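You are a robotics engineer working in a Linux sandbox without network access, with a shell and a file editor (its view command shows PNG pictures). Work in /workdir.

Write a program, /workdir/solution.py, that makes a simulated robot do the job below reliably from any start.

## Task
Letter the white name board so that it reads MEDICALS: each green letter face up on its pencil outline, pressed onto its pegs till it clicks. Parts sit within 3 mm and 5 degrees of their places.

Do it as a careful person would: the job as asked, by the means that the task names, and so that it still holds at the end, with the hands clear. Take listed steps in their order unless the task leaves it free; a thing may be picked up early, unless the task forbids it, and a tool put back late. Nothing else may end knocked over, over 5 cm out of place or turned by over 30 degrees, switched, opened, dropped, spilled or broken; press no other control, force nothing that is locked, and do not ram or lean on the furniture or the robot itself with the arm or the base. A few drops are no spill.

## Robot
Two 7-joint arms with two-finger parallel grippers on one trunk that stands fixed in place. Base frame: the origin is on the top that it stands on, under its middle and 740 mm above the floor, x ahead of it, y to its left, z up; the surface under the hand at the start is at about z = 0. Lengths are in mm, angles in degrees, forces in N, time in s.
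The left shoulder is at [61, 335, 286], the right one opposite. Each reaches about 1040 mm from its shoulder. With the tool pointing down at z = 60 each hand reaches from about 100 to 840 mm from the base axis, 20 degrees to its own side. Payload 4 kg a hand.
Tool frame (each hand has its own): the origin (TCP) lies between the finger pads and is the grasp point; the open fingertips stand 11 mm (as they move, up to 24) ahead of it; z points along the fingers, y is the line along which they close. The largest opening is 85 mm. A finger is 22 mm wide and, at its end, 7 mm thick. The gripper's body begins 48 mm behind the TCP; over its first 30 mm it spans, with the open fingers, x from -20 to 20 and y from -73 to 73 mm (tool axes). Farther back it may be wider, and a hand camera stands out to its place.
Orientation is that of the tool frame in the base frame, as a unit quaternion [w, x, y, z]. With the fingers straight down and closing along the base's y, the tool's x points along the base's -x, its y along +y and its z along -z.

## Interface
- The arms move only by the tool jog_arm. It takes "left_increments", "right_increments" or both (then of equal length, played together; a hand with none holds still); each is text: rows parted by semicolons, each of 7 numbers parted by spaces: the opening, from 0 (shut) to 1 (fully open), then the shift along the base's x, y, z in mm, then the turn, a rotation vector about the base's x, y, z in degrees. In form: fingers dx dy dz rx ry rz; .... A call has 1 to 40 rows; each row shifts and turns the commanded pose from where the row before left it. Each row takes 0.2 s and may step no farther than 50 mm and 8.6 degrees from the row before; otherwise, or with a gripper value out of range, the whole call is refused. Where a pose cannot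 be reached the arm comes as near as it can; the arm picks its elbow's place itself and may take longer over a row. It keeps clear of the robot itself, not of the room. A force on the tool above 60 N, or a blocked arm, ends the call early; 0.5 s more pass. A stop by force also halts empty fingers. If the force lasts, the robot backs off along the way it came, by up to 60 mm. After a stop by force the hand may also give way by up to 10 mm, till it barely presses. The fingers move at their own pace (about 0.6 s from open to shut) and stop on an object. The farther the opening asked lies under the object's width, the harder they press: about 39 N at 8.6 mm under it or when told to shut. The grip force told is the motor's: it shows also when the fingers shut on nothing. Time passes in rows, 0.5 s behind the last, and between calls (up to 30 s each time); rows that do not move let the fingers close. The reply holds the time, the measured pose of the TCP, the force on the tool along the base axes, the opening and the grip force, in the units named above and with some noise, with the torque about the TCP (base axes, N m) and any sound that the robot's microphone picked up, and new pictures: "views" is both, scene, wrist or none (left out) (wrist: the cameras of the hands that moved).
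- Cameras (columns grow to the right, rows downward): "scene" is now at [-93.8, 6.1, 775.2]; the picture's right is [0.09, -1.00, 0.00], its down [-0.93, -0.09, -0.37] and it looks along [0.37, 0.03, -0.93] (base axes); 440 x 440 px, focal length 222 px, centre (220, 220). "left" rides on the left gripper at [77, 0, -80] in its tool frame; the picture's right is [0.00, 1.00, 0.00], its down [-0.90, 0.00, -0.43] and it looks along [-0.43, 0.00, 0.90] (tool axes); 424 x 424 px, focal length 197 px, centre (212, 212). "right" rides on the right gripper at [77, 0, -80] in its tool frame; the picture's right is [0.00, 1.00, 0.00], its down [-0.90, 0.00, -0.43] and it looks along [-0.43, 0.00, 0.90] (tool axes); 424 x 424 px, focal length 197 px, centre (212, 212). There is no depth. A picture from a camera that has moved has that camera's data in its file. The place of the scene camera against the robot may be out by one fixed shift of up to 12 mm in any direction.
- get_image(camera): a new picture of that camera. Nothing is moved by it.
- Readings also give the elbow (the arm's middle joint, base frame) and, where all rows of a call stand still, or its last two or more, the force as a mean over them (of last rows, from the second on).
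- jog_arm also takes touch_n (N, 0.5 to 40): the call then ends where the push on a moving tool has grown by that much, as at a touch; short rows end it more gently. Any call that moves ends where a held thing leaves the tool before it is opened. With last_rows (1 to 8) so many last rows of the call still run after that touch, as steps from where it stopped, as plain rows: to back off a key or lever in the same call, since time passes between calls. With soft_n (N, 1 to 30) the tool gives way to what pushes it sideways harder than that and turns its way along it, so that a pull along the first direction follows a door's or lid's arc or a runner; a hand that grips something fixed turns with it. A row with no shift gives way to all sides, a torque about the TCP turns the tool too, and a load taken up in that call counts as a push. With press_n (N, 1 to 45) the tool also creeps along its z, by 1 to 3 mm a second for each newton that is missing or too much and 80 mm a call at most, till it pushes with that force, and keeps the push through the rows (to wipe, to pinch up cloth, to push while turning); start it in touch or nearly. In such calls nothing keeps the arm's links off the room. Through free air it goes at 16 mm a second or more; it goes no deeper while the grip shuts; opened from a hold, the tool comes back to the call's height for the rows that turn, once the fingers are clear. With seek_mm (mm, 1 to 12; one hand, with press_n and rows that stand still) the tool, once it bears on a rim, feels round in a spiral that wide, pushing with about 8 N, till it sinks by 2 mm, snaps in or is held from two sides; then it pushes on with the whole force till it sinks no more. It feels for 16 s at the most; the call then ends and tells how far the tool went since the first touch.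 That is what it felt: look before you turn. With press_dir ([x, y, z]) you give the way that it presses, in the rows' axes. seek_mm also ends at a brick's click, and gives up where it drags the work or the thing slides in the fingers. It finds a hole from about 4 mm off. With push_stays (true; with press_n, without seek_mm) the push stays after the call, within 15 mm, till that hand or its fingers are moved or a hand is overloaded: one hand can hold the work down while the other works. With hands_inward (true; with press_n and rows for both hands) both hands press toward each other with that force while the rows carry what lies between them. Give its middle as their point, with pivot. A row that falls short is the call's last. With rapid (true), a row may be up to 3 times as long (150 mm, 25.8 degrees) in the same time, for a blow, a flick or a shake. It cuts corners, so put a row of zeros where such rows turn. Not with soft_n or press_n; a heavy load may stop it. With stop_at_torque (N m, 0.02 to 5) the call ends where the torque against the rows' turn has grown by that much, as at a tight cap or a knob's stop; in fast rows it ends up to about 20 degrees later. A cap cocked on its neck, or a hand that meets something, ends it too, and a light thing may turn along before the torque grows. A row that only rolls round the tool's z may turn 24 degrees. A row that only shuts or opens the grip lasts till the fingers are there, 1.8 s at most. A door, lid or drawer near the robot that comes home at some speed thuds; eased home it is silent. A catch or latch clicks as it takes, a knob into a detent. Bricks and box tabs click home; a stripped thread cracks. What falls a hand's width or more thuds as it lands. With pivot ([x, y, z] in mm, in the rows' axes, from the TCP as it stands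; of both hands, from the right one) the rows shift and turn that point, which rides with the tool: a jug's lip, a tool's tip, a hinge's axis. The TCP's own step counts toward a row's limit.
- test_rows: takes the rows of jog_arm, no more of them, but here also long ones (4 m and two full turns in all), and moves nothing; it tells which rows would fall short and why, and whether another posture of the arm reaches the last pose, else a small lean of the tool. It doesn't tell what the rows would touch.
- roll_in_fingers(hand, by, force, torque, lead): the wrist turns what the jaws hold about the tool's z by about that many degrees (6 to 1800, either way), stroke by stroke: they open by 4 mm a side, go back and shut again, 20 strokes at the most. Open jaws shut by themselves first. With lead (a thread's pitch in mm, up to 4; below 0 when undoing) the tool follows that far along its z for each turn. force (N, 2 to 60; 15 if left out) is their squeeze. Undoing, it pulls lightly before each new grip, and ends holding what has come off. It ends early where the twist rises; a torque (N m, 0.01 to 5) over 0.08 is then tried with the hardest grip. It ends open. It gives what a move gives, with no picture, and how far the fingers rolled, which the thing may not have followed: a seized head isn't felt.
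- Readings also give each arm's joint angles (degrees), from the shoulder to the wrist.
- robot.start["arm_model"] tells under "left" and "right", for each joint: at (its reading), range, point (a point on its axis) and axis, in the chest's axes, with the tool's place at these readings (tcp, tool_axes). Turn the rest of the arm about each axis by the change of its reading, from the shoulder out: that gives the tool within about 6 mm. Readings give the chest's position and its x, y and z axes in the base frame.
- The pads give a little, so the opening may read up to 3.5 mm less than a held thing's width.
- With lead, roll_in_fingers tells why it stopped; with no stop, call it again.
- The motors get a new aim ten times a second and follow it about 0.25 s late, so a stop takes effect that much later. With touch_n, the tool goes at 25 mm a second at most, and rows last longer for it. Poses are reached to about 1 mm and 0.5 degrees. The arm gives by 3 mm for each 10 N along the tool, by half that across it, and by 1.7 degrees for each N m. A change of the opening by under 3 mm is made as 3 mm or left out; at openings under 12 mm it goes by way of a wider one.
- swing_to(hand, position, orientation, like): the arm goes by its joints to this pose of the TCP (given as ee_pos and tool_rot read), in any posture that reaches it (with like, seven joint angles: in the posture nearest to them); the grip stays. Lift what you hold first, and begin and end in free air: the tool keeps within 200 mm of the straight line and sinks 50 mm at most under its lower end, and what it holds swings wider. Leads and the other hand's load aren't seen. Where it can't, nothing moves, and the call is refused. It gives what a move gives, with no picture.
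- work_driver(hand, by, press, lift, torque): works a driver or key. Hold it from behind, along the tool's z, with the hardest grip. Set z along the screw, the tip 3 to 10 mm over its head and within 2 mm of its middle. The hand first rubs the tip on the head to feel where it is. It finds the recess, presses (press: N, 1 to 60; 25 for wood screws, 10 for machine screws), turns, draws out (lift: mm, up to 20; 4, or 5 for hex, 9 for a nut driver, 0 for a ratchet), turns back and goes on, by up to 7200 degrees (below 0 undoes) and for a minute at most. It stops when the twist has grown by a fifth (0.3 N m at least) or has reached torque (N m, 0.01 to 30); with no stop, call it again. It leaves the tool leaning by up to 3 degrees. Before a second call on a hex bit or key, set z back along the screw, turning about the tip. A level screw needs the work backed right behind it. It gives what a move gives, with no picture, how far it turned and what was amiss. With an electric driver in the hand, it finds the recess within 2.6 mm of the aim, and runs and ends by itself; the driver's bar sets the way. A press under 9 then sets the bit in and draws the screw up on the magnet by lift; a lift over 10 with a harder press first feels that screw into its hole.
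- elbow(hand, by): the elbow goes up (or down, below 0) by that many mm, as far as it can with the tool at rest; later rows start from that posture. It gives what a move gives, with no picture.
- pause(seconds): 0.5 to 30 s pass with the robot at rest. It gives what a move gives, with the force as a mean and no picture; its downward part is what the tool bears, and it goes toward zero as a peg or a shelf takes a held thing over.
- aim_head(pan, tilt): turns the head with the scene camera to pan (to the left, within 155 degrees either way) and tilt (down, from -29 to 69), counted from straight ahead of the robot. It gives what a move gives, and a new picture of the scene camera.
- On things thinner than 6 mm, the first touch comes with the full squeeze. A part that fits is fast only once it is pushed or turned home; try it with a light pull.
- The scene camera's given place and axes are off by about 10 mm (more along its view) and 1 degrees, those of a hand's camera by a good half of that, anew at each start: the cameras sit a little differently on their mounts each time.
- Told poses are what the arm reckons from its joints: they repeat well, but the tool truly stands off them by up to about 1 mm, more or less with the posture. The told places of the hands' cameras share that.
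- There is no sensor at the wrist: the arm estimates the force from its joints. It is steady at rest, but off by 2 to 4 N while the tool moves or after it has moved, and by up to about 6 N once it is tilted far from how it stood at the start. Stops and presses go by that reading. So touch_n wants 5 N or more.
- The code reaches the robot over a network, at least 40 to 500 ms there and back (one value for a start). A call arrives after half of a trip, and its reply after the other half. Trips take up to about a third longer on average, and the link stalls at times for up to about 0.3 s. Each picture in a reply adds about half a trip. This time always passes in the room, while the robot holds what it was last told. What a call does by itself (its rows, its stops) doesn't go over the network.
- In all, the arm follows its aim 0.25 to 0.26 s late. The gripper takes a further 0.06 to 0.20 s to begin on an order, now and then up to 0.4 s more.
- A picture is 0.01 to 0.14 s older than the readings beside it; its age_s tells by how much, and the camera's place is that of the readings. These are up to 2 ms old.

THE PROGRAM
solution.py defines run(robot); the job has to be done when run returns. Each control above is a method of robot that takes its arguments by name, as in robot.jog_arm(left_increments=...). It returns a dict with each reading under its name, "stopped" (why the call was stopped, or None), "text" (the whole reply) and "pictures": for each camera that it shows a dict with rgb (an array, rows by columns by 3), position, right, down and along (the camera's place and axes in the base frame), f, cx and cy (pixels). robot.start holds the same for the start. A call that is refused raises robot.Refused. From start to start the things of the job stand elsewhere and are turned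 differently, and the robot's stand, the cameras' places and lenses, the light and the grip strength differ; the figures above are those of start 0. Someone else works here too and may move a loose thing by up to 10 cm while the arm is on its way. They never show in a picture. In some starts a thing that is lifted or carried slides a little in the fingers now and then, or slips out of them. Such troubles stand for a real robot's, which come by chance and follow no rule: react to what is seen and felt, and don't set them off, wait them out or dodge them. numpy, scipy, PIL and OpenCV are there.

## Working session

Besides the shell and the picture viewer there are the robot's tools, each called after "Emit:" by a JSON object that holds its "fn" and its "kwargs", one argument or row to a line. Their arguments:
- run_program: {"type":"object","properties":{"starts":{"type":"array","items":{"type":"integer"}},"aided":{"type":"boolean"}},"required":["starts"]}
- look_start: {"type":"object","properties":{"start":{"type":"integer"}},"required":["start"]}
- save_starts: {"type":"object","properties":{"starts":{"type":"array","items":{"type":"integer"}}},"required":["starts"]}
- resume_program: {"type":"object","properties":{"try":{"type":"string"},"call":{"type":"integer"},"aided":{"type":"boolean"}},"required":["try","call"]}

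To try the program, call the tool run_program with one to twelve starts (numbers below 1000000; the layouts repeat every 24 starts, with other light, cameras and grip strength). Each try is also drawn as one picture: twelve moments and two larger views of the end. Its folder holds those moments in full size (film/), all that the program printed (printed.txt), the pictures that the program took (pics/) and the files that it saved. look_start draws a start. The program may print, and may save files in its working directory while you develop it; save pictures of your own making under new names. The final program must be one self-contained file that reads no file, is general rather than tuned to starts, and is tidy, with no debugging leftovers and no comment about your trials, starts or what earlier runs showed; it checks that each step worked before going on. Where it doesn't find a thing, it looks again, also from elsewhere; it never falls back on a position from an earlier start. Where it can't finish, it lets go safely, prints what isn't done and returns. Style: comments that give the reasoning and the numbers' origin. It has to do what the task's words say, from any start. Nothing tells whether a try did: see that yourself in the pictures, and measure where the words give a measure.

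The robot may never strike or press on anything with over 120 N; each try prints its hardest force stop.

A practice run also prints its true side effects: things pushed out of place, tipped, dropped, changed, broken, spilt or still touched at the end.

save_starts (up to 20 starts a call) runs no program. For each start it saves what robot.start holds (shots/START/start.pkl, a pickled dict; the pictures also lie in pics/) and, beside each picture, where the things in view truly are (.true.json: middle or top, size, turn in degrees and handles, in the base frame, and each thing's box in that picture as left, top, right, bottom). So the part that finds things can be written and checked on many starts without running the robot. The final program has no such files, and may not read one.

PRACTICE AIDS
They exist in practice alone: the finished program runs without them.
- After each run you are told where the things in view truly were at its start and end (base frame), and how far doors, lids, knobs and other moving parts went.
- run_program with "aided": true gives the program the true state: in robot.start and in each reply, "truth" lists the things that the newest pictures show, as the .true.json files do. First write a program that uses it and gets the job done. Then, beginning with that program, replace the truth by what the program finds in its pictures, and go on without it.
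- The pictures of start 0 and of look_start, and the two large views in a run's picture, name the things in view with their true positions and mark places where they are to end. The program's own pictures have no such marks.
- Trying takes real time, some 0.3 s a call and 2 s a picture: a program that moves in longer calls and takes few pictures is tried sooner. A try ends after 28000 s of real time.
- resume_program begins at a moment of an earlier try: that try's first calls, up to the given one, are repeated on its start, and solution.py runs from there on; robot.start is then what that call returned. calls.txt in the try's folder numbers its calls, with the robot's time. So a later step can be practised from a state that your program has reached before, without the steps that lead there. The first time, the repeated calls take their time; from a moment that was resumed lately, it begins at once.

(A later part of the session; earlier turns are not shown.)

View /workdir/dev/v.png

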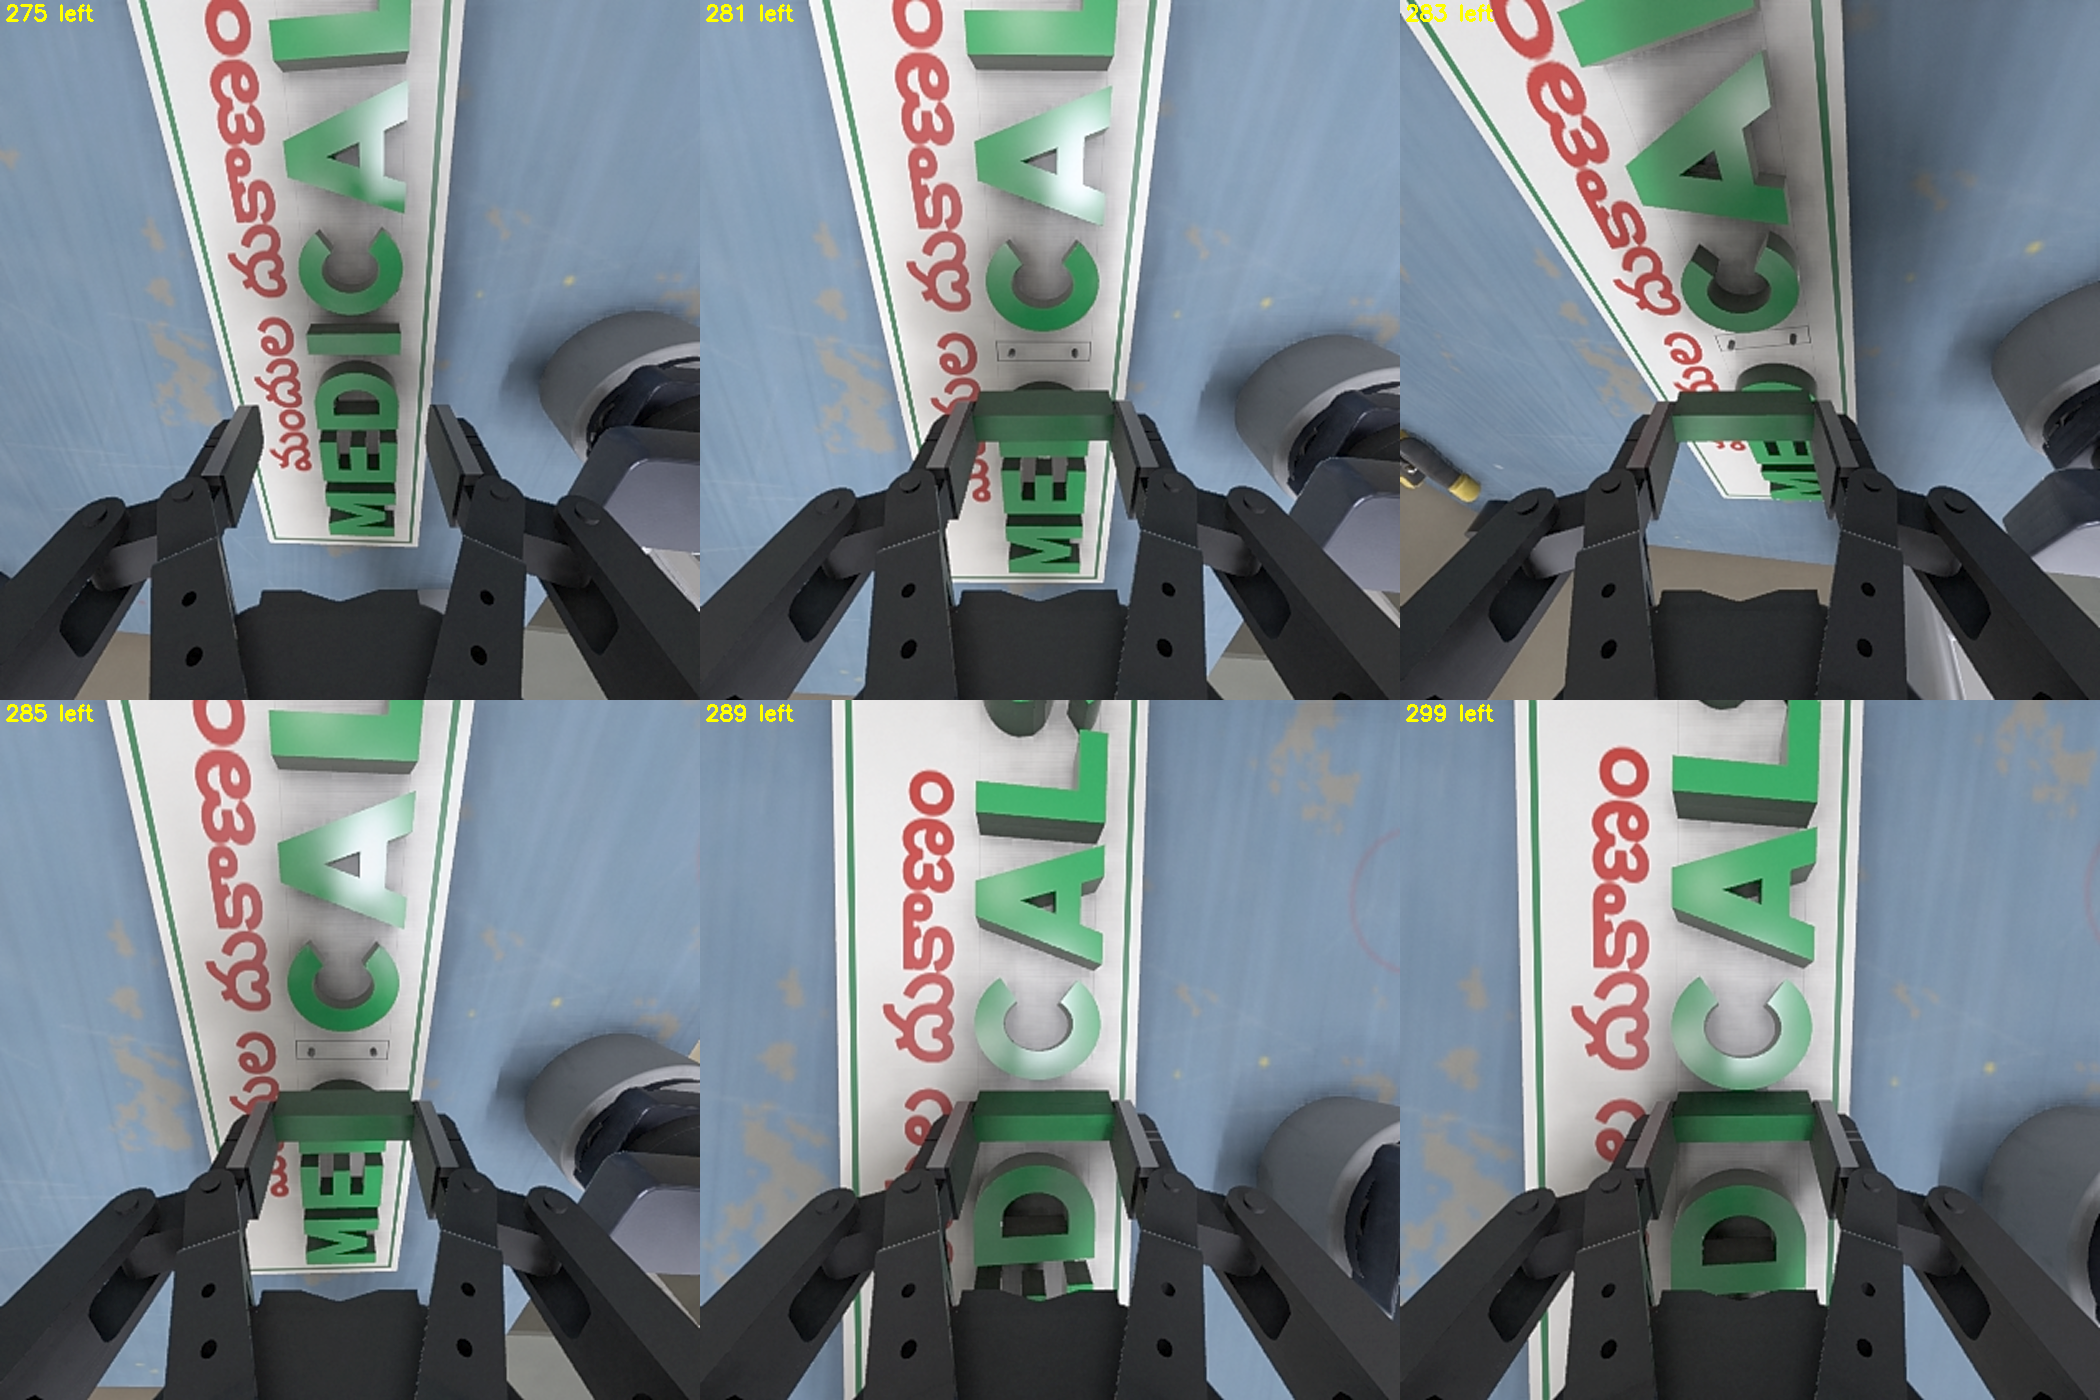

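```bash
cd /workdir; ls; ls dev dev/src runs; wc -l dev/src/*.py; cat dev/src/a_geometry.py dev/src/b_vision.py
```

```text
dev
pics
runs
shots
solution.py
start0
dev:
all.py
avg.npy
avg.py
ba.py
ba2.py
base.py
col.py
dbg.py
debug.py
e1.py
e2.py
e3.py
kin.py
list.py
load.py
m0.png
m1.png
m2.png
m3.png
mont.py
pics.py
poly.pkl
poly.py
pr.sh
rect.py
runs
shots
showlog.py
src
t.py
t1.py
t10.py
t11.py
t12.py
t13.py
t2.py
t3.py
t4.py
t5.py
t6.py
t7.py
t8.py
t9.py
v.png
v2.png
views.pkl
x1.py
x2.py
x3.py
x4.py

dev/src:
a_geometry.py
b_vision.py
c_find.py
d_arm.py
e_grips.py
f_job.py

runs:
002_start1
004_start0
005_start11
005_start2
006_start0
007_start0
008_start0
008_start11
009_start0
010_start0
  162 dev/src/a_geometry.py
  141 dev/src/b_vision.py
  311 dev/src/c_find.py
  223 dev/src/d_arm.py
   64 dev/src/e_grips.py
  532 dev/src/f_job.py
 1433 total
"""Letter the name board MEDICALS.

The scene camera finds the board and whatever is green. Each hand calibrates its own camera on the
board, then reads the letters by their shape. A letter is gripped by its edges, measured in the
fingers against the board's markings in one and the same picture, lowered onto its pegs and pressed
till it clicks. A letter that lies on its side, or that no hand can take straight to its place, is
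first set down on a free spot of the table.

Lengths are in mm, angles in degrees, forces in N. A pose is a 4 x 4 matrix.
"""
import itertools
from collections import Counter, namedtuple

import cv2
import numpy as np
from numpy.linalg import inv, norm
from scipy.optimize import least_squares
from scipy.spatial.transform import Rotation


# ---------------------------------------------------------------- poses

def shift(x=0.0, y=0.0, z=0.0):
    pose = np.eye(4)
    pose[:3, 3] = x, y, z
    return pose


def turn(axis, angle):
    i, j = {"x": (1, 2), "y": (2, 0), "z": (0, 1)}[axis]
    c, s = np.cos(np.radians(angle)), np.sin(np.radians(angle))
    pose = np.eye(4)
    pose[i, i], pose[i, j], pose[j, i], pose[j, j] = c, -s, s, c
    return pose


def nudge(six):
    """The pose of a shift and a rotation vector."""
    pose = shift(*six[:3])
    pose[:3, :3] = Rotation.from_rotvec(six[3:], degrees=True).as_matrix()
    return pose


def step_between(start, end):
    """Shift and rotation vector, in base axes, that lead from one pose to another."""
    spin = Rotation.from_matrix(end[:3, :3] @ start[:3, :3].T).as_rotvec(degrees=True)
    return np.r_[end[:3, 3] - start[:3, 3], spin]


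def carry(pose, points):
    return np.asarray(points, float) @ pose[:3, :3].T + pose[:3, 3]


def bearing(vector):
    return np.degrees(np.arctan2(vector[1], vector[0]))


def lean(pose):
    """Angle of a pose's z axis from the vertical."""
    return np.degrees(np.arccos(np.clip(pose[2, 2], -1, 1)))


def wrap(angle):
    return (angle + 180) % 360 - 180


def at_height(points, z):
    points = np.asarray(points, float)
    return np.concatenate([points, np.full_like(points[..., :1], z)], -1)


def grid(xs, ys, z):
    """Points of a level plane, as a picture whose rows go with y and whose columns go with x."""
    return at_height(np.stack(np.meshgrid(xs, ys), -1), z)


def pointing(heading, tilt):
    """Tool axes, fingers down, with the hand camera toward heading; tilt raises the camera's side."""
    return turn("z", heading) @ turn("x", 180) @ turn("y", tilt)


# ---------------------------------------------------------------- the board and its letters
# The shapes are measured off the board, in rectified close-ups of its pencil outlines. A letter's
# frame has its origin in the middle of its back, x along the writing and z toward its face; the
# board's frame has the same axes, in the middle of its top.

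WORD = "MEDICALS"
THICK = 16.0                 # of a letter
BOARD_TOP = 18.0             # above the table
BOARD_HALF = (235.0, 70.0)
BAND_HALF = (228.0, 63.0)    # middle line of the green border
PEG_HIGH = 7.0
PENCIL_INSET = 0.27          # the pencil line runs this far inside a letter's edge
PLACE_X = dict(zip(WORD, (-169, -111, -58, -16.5, 23.5, 77, 129, 175)))
PLACE_Y = -20.0


def mirrored(half, factor):
    return half + [(x * factor[0], y * factor[1]) for x, y in reversed(half)]


S_HALF = [(17.27, 18.6), (12.9, 22.95), (6.6, 25.9), (-0.5, 26.95), (-7.8, 25.65), (-14.1, 22.1),
          (-18.25, 17.05), (-19.85, 10.95), (-18.4, 3.9), (-14, -0.8), (-7.85, -3.7), (0.1, -5.95),
          (5.6, -7.6), (8.2, -9.2), (8.1, -12.15), (4.65, -14.7), (-0.45, -15.6), (-4.7, -14.6),
          (-8.2, -12.26)]

# Outer rings run anticlockwise and holes clockwise, so the letter is always on the left.
OUTLINES = {
    "M": [mirrored([(0, -18.5), (4.15, -18.5), (14.3, 8.9), (14.4, -26.7), (25.6, -26.7),
                    (25.6, 26.7), (11.2, 26.7), (0, -3.15)], (-1, 1))],
    "E": [mirrored([(-18.7, -26.7), (18.7, -26.7), (18.7, -15.5), (-7.55, -15.5), (-7.55, -5),
                    (14.7, -5)], (1, -1))],
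    "D": [mirrored([(-21.65, -26.7), (-1.4, -26.7), (3.5, -25.9), (9.1, -23.7), (14.4, -19.3),
                    (18.35, -13.7), (20.7, -7.6), (21.85, 0)], (1, -1)),
          mirrored([(-10.45, 15.5), (-2.5, 15.5), (2.35, 14.55), (6.6, 11.3), (9.35, 6.6),
                    (10.7, 0)], (1, -1))],
    "I": [mirrored([(6, -26.7), (6, 26.7)], (-1, 1))],
    "C": [mirrored([(-10.2, 0), (-8.95, 6.3), (-6.25, 11.2), (-2, 14.5), (3.2, 15.6), (8.05, 13.9),
                    (12.2, 10.05), (20.85, 16.6), (17, 21.3), (10.95, 25.05), (4.6, 26.8),
                    (-2.1, 26.35), (-8.4, 23.8), (-13.35, 19.9), (-17.5, 14.7), (-20.2, 7.7),
                    (-21.35, 0)], (1, -1))],
    "A": [mirrored([(8.9, -16.65), (12.35, -26.7), (24.45, -26.7), (6.75, 26.7)], (-1, 1)),
          [(5.6, -6.87), (-5.6, -6.87), (0, 10.2)]],
    "L": [[(-17.5, -26.7), (17.5, -26.7), (17.5, -15.5), (-6.4, -15.5), (-6.4, 26.7),
           (-17.5, 26.7)]],
    "S": [S_HALF + [(-x, -y) for x, y in S_HALF]],
}

# Points on a line or an edge that a picture can show, each with its normal. Layer names the colour
# measure; width is that of a dark line, or 0 for an edge whose colour lies behind the normal.
Marks = namedtuple("Marks", "points normals layer width")


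def marks_along(rings, spacing, z, layer, width=0.0, outset=0.0):
    points, normals = [], []
    for ring in rings:
        for a, b in zip(np.array(ring, float), np.roll(ring, -1, axis=0)):
            length = norm(b - a)
            if length < 2:
                continue
            along = (b - a) / length
            normal = np.array([along[1], -along[0]])
            # Blur rounds the corners, so the points keep 1.2 mm away from them.
            count = max(1, round((length - 2.4) / spacing))
            for s in 1.2 + (length - 2.4) * (np.arange(count) + 0.5) / count:
                points.append(a + s * along + outset * normal)
                normals.append(normal)
    return Marks(at_height(points, z), at_height(normals, 0), layer, width)


def place_of(name):
    return shift(PLACE_X[name], PLACE_Y)


FACES = {name: marks_along(OUTLINES[name], 1.5, THICK, "green", outset=PENCIL_INSET)
         for name in WORD}
PENCIL = {name: marks_along([np.add(ring, (PLACE_X[name], PLACE_Y)) for ring in OUTLINES[name]],
                            3.0, 0, "light", 0.5) for name in WORD}
CORNERS = [(-1, -1), (1, -1), (1, 1), (-1, 1)]
BAND = marks_along([np.multiply(BAND_HALF, CORNERS)], 4.0, 0, "light", 3.0)
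RIM = marks_along([np.multiply(BOARD_HALF, CORNERS)], 3.0, 0, None).points


# ---------------------------------------------------------------- measuring in pictures

SHARP, GAMMA, WIN, CON = 1, 2.2, 1.5, 0.3
class View:
    """A picture with its camera. The mount corrects the camera's told pose."""

    def __init__(self, picture, mount=np.eye(4)):
        r, g, b = cv2.split(picture["rgb"].astype(np.float32))
        # Red is the channel in which the green border and the blue table are darkest.
        self.layers = {"light": r, "green": g - (r + b) / 2, "red": r - (g + b) / 2,
                       "blue": (b - r) / (b + r + 10), "grey": (r + g + b) / 3,
                       "luma": 0.3 * r + 0.59 * g + 0.11 * b}
        axes = np.stack([picture["right"], picture["down"], picture["along"]], 1)
        self.told = shift(*picture["position"])
        self.told[:3, :3] = Rotation.from_matrix(axes).as_matrix()
        self.mount = mount
        self.focal = picture["f"]
        self.centre = np.array([picture["cx"], picture["cy"]]) - 0.5

    @property
    def camera(self):
        return self.told @ self.mount

    def pixels(self, points):
        seen = carry(inv(self.camera), points)
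        return seen[..., :2] / np.maximum(seen[..., 2:], 1.0) * self.focal + self.centre

    def sample(self, layer, points):
        """A layer's values at a 2D array of points; NaN outside the picture."""
        where = self.pixels(points).astype(np.float32)
        return cv2.remap(self.layers[layer], where[..., 0], where[..., 1], cv2.INTER_LINEAR,
                         borderValue=np.nan)

    def clear(self, points):
        """Which points a hand camera shows above its fingers, or between them when they are open."""
        across, down = np.moveaxis(self.pixels(points) - self.centre, -1, 0) / self.focal
        between = (np.abs(across) < 0.22) & (down < 0.6)
        return (np.abs(across) < 1.05) & (down > -1.05) & ((down < 0.09) | between)

    def onto(self, points, z):
        """Where the lines of sight through points meet the level z."""
        eye = self.camera[:3, 3]
        return eye + (points - eye) * (z - eye[2]) / (points[..., 2:] - eye[2])


# Where marks were found: the marks' own points, the pixels, and the normals in the picture.
# Shown is the sum of the squared x parts of the normals of all marks that weren't hidden.
Trace = namedtuple("Trace", "points normals pixels across shown")


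def trace(view, pose, marks, reach):
    """Look for each mark along its normal, up to reach mm from where the pose puts it."""
    here = view.pixels(carry(pose, marks.points))
    tangents = np.cross(marks.normals, (0, 0, 1))
    along = view.pixels(carry(pose, marks.points + tangents)) - here
    across = along[:, ::-1] * (1, -1) / (norm(along, axis=1, keepdims=True) + 1e-9)
    pixel = max(norm(carry(inv(view.camera) @ pose, marks.points), axis=1).min(), 100) / view.focal
    pitch = pixel / 4
    # The profile is compared half a line's width plus the blur to either side of each spot.
    side = round((marks.width / 2 + (2.0 if marks.width else 1.0) * pixel) / pitch)
    count = round(reach / pitch) + side
    offsets = np.arange(-count - side, count + side + 1) * pitch
    spots = carry(pose, marks.points[:, None] + marks.normals[:, None] * offsets[:, None])
    profile = view.sample(marks.layer, spots)
    before, middle, after = profile[:, :-2 * side], profile[:, side:-side], profile[:, 2 * side:]
    offsets = offsets[side:-side]
    if marks.width:
        # A line is darker than both of its sides, which are alike; that rules out plain edges.
        white = np.maximum(before, after) + 30
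        response = ((before + after) / 2 - middle) / white
        merit = response - np.abs(before - after) / white
        least = 0.15 if marks.width > 1 else 0.025
    else:
        response = merit = before - after
        least = 5.0 if marks.layer == "green" else 15.0
    response, merit = np.nan_to_num(response), np.nan_to_num(merit)
    merit = merit * (np.abs(offsets) <= reach) * (1 - 0.4 * (offsets / reach) ** 2)
    best, rows = merit.argmax(1), np.arange(len(merit))
    near = np.abs(np.arange(len(offsets)) - best[:, None]) <= 1.5 * side
    weight = np.clip(response - 0.4 * response[rows, best, None], 0, None) * near
    offset = weight @ offsets / (weight.sum(1) + 1e-9)
    if marks.layer == "green" and SHARP:
        # The cameras blur colour twice as much as brightness, so a step in brightness that lies
        # within a pixel tells better where the edge is. Light mixes before the gamma of 2.2.
        bright = np.nan_to_num(view.sample("luma", spots)) ** GAMMA
        step = np.abs(bright[:, side + 2:2 - side] - bright[:, side - 2:-2 - side])
        step *= np.abs(offsets - offset[:, None]) < WIN * pixel
        top = step.max(1)
        weight = np.clip(step - 0.5 * top[:, None], 0, None)
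        clear = top > CON * bright[rows, best + side]
        offset = np.where(clear, weight @ offsets / (weight.sum(1) + 1e-9), offset)
    # Fingers and letters are far darker in red than the board, even in the hand's shadow.
    shown = np.isfinite(profile).all(1)
    if marks.layer != "green":
        shown &= view.sample("light", carry(pose, marks.points)[None])[0] > 30
        shown &= np.nan_to_num(view.sample("light", spots)).max(1) > 70
    found = shown & (merit[rows, best] > least)
    pixels = view.pixels(carry(pose, marks.points + marks.normals * offset[:, None]))
    return Trace(marks.points[found], marks.normals[found], pixels[found], across[found],
                 (marks.normals[shown, 0] ** 2).sum())


def misses(view, pose, traces, swell=0.0):
    """Distances in pixels between the marks, moved outward by swell, and where they were found."""
    return np.concatenate([
        ((view.pixels(carry(pose, t.points + swell * t.normals)) - t.pixels) * t.across).sum(1)
        for t in traces])


def solve(errors, spread, first):
    """Parameters that make pixel errors small, given how far from 0 each is expected to be.

    Neighbouring marks err alike, so each counts as good to half a pixel only. The Cauchy loss
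    lets stray marks go, and also an expectation that the picture clearly contradicts.
    """
    spread = np.array(spread, float)
    result = least_squares(lambda x: np.r_[errors(x * spread) / 0.5, x], first / spread,
                           loss="cauchy", max_nfev=25)
    return result.x * spread


def fit(view, pose, all_marks, spread, reaches):
    """Refine a pose on a picture, in rounds of ever shorter reach.

    Spread gives the expected error of the pose in its own axes, and that of the edges' swell (blur
    and exposure move all edges of a thing outward or inward alike). Returns the pose, and for the
    marks the share that lie right and the share and amount of those that fix the pose along x.
    """
    found, x = pose, np.zeros(7)
    for reach in reaches:
        traces = [trace(view, found, marks, reach) for marks in all_marks]
        x = solve(lambda x: misses(view, pose @ nudge(x[:6]), traces, x[6]), spread, x)
        found = pose @ nudge(x[:6])
    right = np.abs(misses(view, found, traces, x[6])) < 0.8
    firm = (np.concatenate([t.normals for t in traces])[right, 0] ** 2).sum()
    return Fit(found, right.sum() / sum(len(marks.points) for marks in all_marks),
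               firm / (sum(t.shown for t in traces) + 1), firm)


Fit = namedtuple("Fit", "pose share share_x firm_x")
```

```bash
cd /workdir; cat dev/src/c_find.py
```

```text
# ---------------------------------------------------------------- finding the board

def table_seen(view, points):
    """Where the blue table shows. Its blueness is 0.04 to 0.19; white things stay below 0."""
    return (view.sample("blue", points) > 0.03) & (view.sample("grey", points) > 45)


def guess_board(view, middle, span):
    """The board's pose to about 5 mm, within span of middle, or None.

    A model of a white board with red writing along its top, ringed by table, is tried at all
    places and headings. Whatever is dark or out of the picture counts neither for nor against.
    """
    cell, half = 5.0, 55
    steps = np.arange(-span - half * cell, span + half * cell + 1, cell)
    points = grid(middle[0] + steps, middle[1] + steps, BOARD_TOP)
    table = table_seen(view, points)
    light = view.sample("light", points)
    white = ((light > 110) & ~table).astype(np.float32) - table
    red = np.nan_to_num(np.clip(view.sample("red", points) / (light + 20) * 3 - 0.3, 0, 1))
    local = grid(*[np.arange(-half, half + 1) * cell] * 2, 0)
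    best = (0.0, None)
    for heading in range(0, 360, 3):
        x, y, _ = np.moveaxis(carry(turn("z", -heading), local), -1, 0)
        out = np.maximum(np.abs(x) - BOARD_HALF[0], np.abs(y) - BOARD_HALF[1])
        inside, ring = out < 0, (out > 0) & (out < 30)
        writing = (np.abs(x) < 137) & (y > 15) & (y < 48)
        shape = inside / inside.sum() - ring / ring.sum()
        paint = writing / writing.sum() - 2 * (inside & ~writing) / inside.sum()
        score = (cv2.matchTemplate(white, shape.astype(np.float32), cv2.TM_CCORR) / 2
                 + cv2.matchTemplate(red, paint.astype(np.float32), cv2.TM_CCORR))
        _, top, _, (column, row) = cv2.minMaxLoc(score)
        if top > best[0]:
            best = (top, shift(*points[row + half, column + half]) @ turn("z", heading))
    guess_board.score = best[0]
    return best[1] if best[0] > 0.6 else None


def fit_board(view, pose, marks, rough):
    """The board as this picture shows it, or None if its markings aren't near the given pose."""
    starts = [pose]
    if rough:
        # Only the border is far enough from other lines for a wide search. With its ends out of
        # the picture it says nothing about the place along the board, so several are tried.
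        pose = fit(view, pose, [BAND], (8, 8, 6, 1, 1, 2, 0.01), (14, 8, 4)).pose
        starts = [pose @ shift(x) for x in range(-21, 22, 7)]
    best = max((fit(view, start, marks, (3, 3, 2, 0.4, 0.4, 1, 0.1), (5, 3, 2)) for start in starts),
               key=lambda found: found.firm_x)
    fit_board.last = best
    return best.pose if best.share_x > 0.55 and best.firm_x > 20 else None


def calibrate(views, poses, marks):
    """The camera's mount and the board's pose from views of it, each with its own fitted pose.

    The board lies level at a known height. Seen from several headings and places, only the true
    mount makes it stand still. Also returns the largest disagreement in mm that is left.
    """
    traces = [[trace(view, pose, m, 2) for m in marks] for view, pose in zip(views, poses)]
    start = level(poses[0], BOARD_TOP)

    def errors(x):
        for view in views:
            view.mount = nudge(x[:6])
        board = start @ nudge((x[6], x[7], 0, 0, 0, x[8]))
        return [misses(view, board, t) for view, t in zip(views, traces)]

    spread = np.array((10, 10, 10, 2, 2, 2, 20, 20, 3), float)
    x = least_squares(lambda x: np.r_[np.concatenate(errors(x * spread)), x], np.zeros(9),
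                      loss="soft_l1").x * spread
    x = solve(lambda x: np.concatenate(errors(x)), spread, x)
    worst = max(np.percentile(np.abs(e), 80) for e in errors(x))
    return nudge(x[:6]), start @ nudge((x[6], x[7], 0, 0, 0, x[8])), worst


def level(pose, z):
    return shift(*pose[:2, 3], z) @ turn("z", bearing(pose[:, 0]))


def learn_writing(views, poses):
    """Marks on the edges of the board's red writing, which no letter ever covers."""
    cell = 0.5
    points = grid(np.arange(-200, 200, cell), np.arange(10, 56, cell), 0)
    total = weights = 1e-9
    for view, pose in zip(views, poses):
        spots = carry(pose, points)
        light = view.sample("light", spots)
        # Near views count most; fingers in the way are dark.
        weight = (light > 70) * (200 / norm(spots - view.camera[:3, 3], axis=-1)) ** 6
        total = total + weight * np.nan_to_num(view.sample("red", spots))
        weights = weights + weight
    red = cv2.GaussianBlur(total / weights, (0, 0), 1.0)
    edge = (np.percentile(red, 97) + np.percentile(red, 30)) / 2
    down, right = np.gradient(red, cell)
    slope = np.hypot(right, down) + 1e-9
    away = (red - edge) / slope
    rows, columns = np.nonzero((np.abs(away) < cell / 2) & (slope > 0.3 * edge))
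    rows, columns = rows[::5], columns[::5]
    normals = at_height(-np.stack([right, down], -1) / slope[..., None], 0)[rows, columns]
    return Marks(points[rows, columns] + normals * away[rows, columns, None], normals, "red", 0.0)


# ---------------------------------------------------------------- finding the letters

CELL = 2.0   # of the rectified pictures in which letters are read
KEYS = [(name, heading) for name in WORD for heading in range(0, 360, 6)]


def stencil(name, heading):
    """A letter's face on 40 x 40 cells, with zero mean and unit length, for correlation."""
    fine = np.zeros((320, 320), np.uint8)
    rings = [carry(turn("z", heading), at_height(ring, 0))[:, :2] for ring in OUTLINES[name]]
    cv2.fillPoly(fine, [np.round(ring * 8 / CELL + 159.5).astype(np.int32) for ring in rings], 255)
    face = cv2.resize(fine, (40, 40), interpolation=cv2.INTER_AREA).ravel().astype(np.float32)
    return (face - face.mean()) / norm(face - face.mean())


STENCILS = np.array([stencil(*key) for key in KEYS])


def green_patches(view, points, cell, board):
    """The middles of the green patches of about a letter's size among a grid of points."""
    green = np.nan_to_num(view.sample("green", points))
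    mask = (green > 6) & (green > 0.16 * view.sample("grey", points))
    # Yellow passes that test, and so do the board's own sides.
    mask &= view.sample("red", points) < 0
    mask &= (off_board(board, view.onto(points, 0)) > 3) | (off_board(board, points) < -10)
    # 5 mm drops the board's border (3 mm) and keeps the letters' strokes (11 mm).
    size = int(5 / cell) + 1
    mask = cv2.morphologyEx(mask.astype(np.uint8), cv2.MORPH_OPEN, np.ones((size, size)))
    count, labels, stats, _ = cv2.connectedComponentsWithStats(mask)
    return [points[labels == k].mean(0) for k in range(1, count)
            if 250 < stats[k, cv2.CC_STAT_AREA] * cell ** 2 < 9000]


def off_board(board, points):
    """How far points lie outside the board's outline; below 0 inside."""
    return (np.abs(carry(inv(board), points)[..., :2]) - BOARD_HALF).max(-1)


def match_letters(view, plane, names):
    """For each name its likeness and best pose, its back on a plane near that plane's origin."""
    steps = (np.arange(60) - 29.5) * CELL
    green = np.nan_to_num(view.sample("green", carry(plane, grid(steps, steps, THICK))))
    # Faces are more than twice as green as the letters' sides.
    face = np.clip(green / max(np.percentile(green[15:45, 15:45], 93), 10), 0.3, 0.7)
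    windows = np.lib.stride_tricks.sliding_window_view(face, (40, 40)).reshape(-1, 1600)
    windows = windows - windows.mean(1, keepdims=True)
    likeness = windows @ STENCILS.T / (norm(windows, axis=1, keepdims=True) + 1e-3)
    matches = []
    for name in names:
        own = likeness * [key[0] == name for key in KEYS]
        window, k = np.unravel_index(own.argmax(), own.shape)
        row, column = divmod(window, 21)
        pose = shift((column - 10) * CELL, (row - 10) * CELL) @ turn("z", KEYS[k][1])
        matches.append((own.max(), name, plane @ pose))
    return sorted(matches, key=lambda match: -match[0])


FLAT = (3, 3, 0.7, 0.3, 0.3, 4, 0.2)   # expected errors of a letter that lies on the table
ASKEW = (3, 3, 4, 6, 6, 4, 0.2)        # and of one that may lean on something


def fit_letter(view, name, pose, spread):
    """The letter's exact pose, or None if its outline isn't near the given one."""
    found = fit(view, pose, [FACES[name]], spread, (5, 3, 2, 2))
    fit_letter.last = found
    return found.pose if found.share > 0.7 else None


def fit_lying(view, name, pose):
    """As fit_letter, for a loose letter; one on the table is known to be level with it."""
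    if pose[2, 3] > 4:
        return fit_letter(view, name, pose, ASKEW)
    pose = fit_letter(view, name, pose, FLAT)
    if pose is None or pose[2, 3] > 4 or lean(pose) > 5:
        return pose
    face = view.onto(carry(pose, (0, 0, THICK)), THICK)
    return shift(*face[:2]) @ turn("z", bearing(pose[:, 0]))


def read_bar(view, plane, former):
    """The pose of the I, face up or on its side, if the patch at the plane's origin is a bar.

    Where the picture can't tell to which side the face of a lying I looks, a former pose decides.
    """
    steps = np.arange(-50.0, 51)
    points = carry(plane, grid(steps, steps, 14))
    green = view.sample("green", points)
    table = view.sample("grey", points)[table_seen(view, points)]
    if np.isnan(green[15:-15, 15:-15]).any() or table.size < 500:
        table = view.sample("grey", points)[15:-15, 15:-15]
    green = cv2.GaussianBlur(np.nan_to_num(green), (0, 0), 1.0)
    floor = min(0.55 * np.median(green[47:54, 47:54]), 0.4 * np.nanmedian(table))
    labels = cv2.connectedComponents((green > max(floor, 4)).astype(np.uint8))[1]
    if not labels[50, 50]:
        return None
    cells = np.argwhere(labels == labels[50, 50])[:, ::-1].astype(np.float32) - 50
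    middle, size, angle = cv2.minAreaRect(cells)
    width, length = sorted(size)
    if not (48 < length < 72 and 10 < width < 38 and len(cells) > 0.78 * width * length):
        return None
    # The bar's frame has x across it, toward the camera.
    bar = plane @ shift(*middle) @ turn("z", angle if size[0] < size[1] else angle + 90)
    if carry(inv(bar), view.camera[:3, 3])[0] < 0:
        bar = bar @ turn("z", 180)
    eye = carry(inv(bar), view.camera[:3, 3] - (0, 0, 14))
    slant = np.abs(eye[:2]) / eye[2]
    if width > 22 + THICK * slant[0] or length > 60 + THICK * slant[1]:
        return None
    # The edges far from the camera are those of the top; the near ones may belong to the sides.
    bar = bar @ shift(-width / 2, np.sign(eye[1]) * (27 - length / 2))

    def greenness(x, z):
        return np.mean(view.sample("green", carry(bar, grid([x], np.arange(-18.0, 19), z))))

    # A face that looks up is 0.6 to 1 times as green as the table is bright, a side 0.35 at most.
    top = greenness(6.5, 14)
    if top > 0.45 * np.nanmedian(table):
        return fit_lying(view, "I", bar @ shift(6.5))
    if slant[0] > 0.35:
        facing = greenness(THICK, 6.5) > 1.1 * top
    else:
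        facing = former is None or former[:3, 2] @ bar[:3, 0] > 0
    return (bar @ shift(THICK / 2, 0, 6.5) @ turn("z", 0 if facing else 180) @ turn("y", 90)
            @ shift(z=-THICK / 2))


def read_patch(view, plane, former):
    """The name and pose of the letter that lies on a plane at its origin, or twice None."""
    pose = read_bar(view, plane, former)
    if pose is not None:
        return "I", pose
    for likeness, name, pose in match_letters(view, plane, WORD.replace("I", ""))[:2]:
        if likeness > 0.55:
            pose = fit_lying(view, name, pose)
            if pose is not None:
                return name, pose
    return None, None


def read_letters(view, board, names, known):
    """The poses of those of the named letters that a hand camera's picture shows well."""
    eye = view.camera[:3, 3]
    steps = np.arange(-330, 331, CELL)
    ahead = view.onto(eye + view.camera[:3, 2], THICK)
    points = grid(ahead[0] + steps, ahead[1] + steps, THICK)
    seated = [carry(board @ place_of(name), (0, 0, THICK)) for name in WORD if name not in names]
    found = {}
    for middle in green_patches(view, points, CELL, board):
        # Beyond 450 mm a stroke is under 5 pixels wide; at a flat angle the sides hide the gaps.
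        if norm(middle - eye) > min(450, 2 * (eye[2] - THICK)):
            continue
        raised = view.onto(middle, BOARD_TOP + THICK)
        if any(norm(raised - seat) < 20 for seat in seated):
            continue
        # A letter that has slipped from the fingers may lie on the board, askew on its pegs.
        planes = [shift(*middle[:2], 0)] if off_board(board, middle) > 0 else []
        if off_board(board, raised) < 15:
            planes.append(shift(*raised[:2], BOARD_TOP))
        for plane in planes:
            name, pose = read_patch(view, plane, known.get("I"))
            # A part of a letter can pass for another letter, so all around it has to show.
            if name and view.clear(carry(pose, FACES[name].points * (1.2, 1.1, 1))).all():
                found[name] = pose
                break
    return {name: pose for name, pose in found.items() if name in names}


# ---------------------------------------------------------------- the room

class Room:
    """A map of where any picture has shown bare table, and of the distances to everything else."""

    CELL = 10.0
    POINTS = grid(np.arange(-200, 1300, CELL), np.arange(-1000, 1200, CELL), 0)

    def __init__(self):
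        self.seen = np.zeros(self.POINTS.shape[:2], np.uint8)
        self.maps = {}

    def note(self, view, board, on_hand):
        eye = view.camera[:3, 3]
        trusted = norm(self.POINTS - eye, axis=-1) < 2.3 * eye[2]
        if on_hand:
            # The fingers, in the lower half of the picture, have a blue sheen.
            trusted &= view.pixels(self.POINTS)[..., 1] < view.centre[1]
        self.seen |= cv2.medianBlur((table_seen(view, self.POINTS) & trusted).astype(np.uint8), 3)
        # Only the largest piece is the table; a window may be blue as well.
        _, labels, stats, _ = cv2.connectedComponentsWithStats(self.seen, connectivity=4)
        if len(stats) < 2:
            return
        bare = (labels == 1 + stats[1:, cv2.CC_STAT_AREA].argmax()).astype(np.uint8)
        table = cv2.fillConvexPoly(0 * bare, cv2.convexHull(cv2.findNonZero(bare)), 1)
        # The small things on the table are under 50 mm high. What is over 170 mm across both ways,
        # other than the board, may be a wall or stand tall.
        taken = 1 - bare
        if board is not None:
            taken[off_board(board, self.POINTS) < 25] = 0
        tall = cv2.morphologyEx(taken, cv2.MORPH_OPEN, np.ones((17, 17)))
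        for name, free in (("low", bare), ("tall", 1 - tall), ("edge", table)):
            self.maps[name] = self.CELL * (cv2.distanceTransform(free, cv2.DIST_L2, 5)
                                           - cv2.distanceTransform(1 - free, cv2.DIST_L2, 5))

    def gap(self, name, points):
        """Distance to the nearest "low" thing, "tall" thing or table "edge"; below 0 beyond it."""
        where = np.round((np.asarray(points)[..., :2] - self.POINTS[0, 0, :2]) / self.CELL)
        where = np.clip(where.astype(int), 0, np.subtract(self.seen.shape[::-1], 1))
        return self.maps[name][where[..., 1], where[..., 0]]
```

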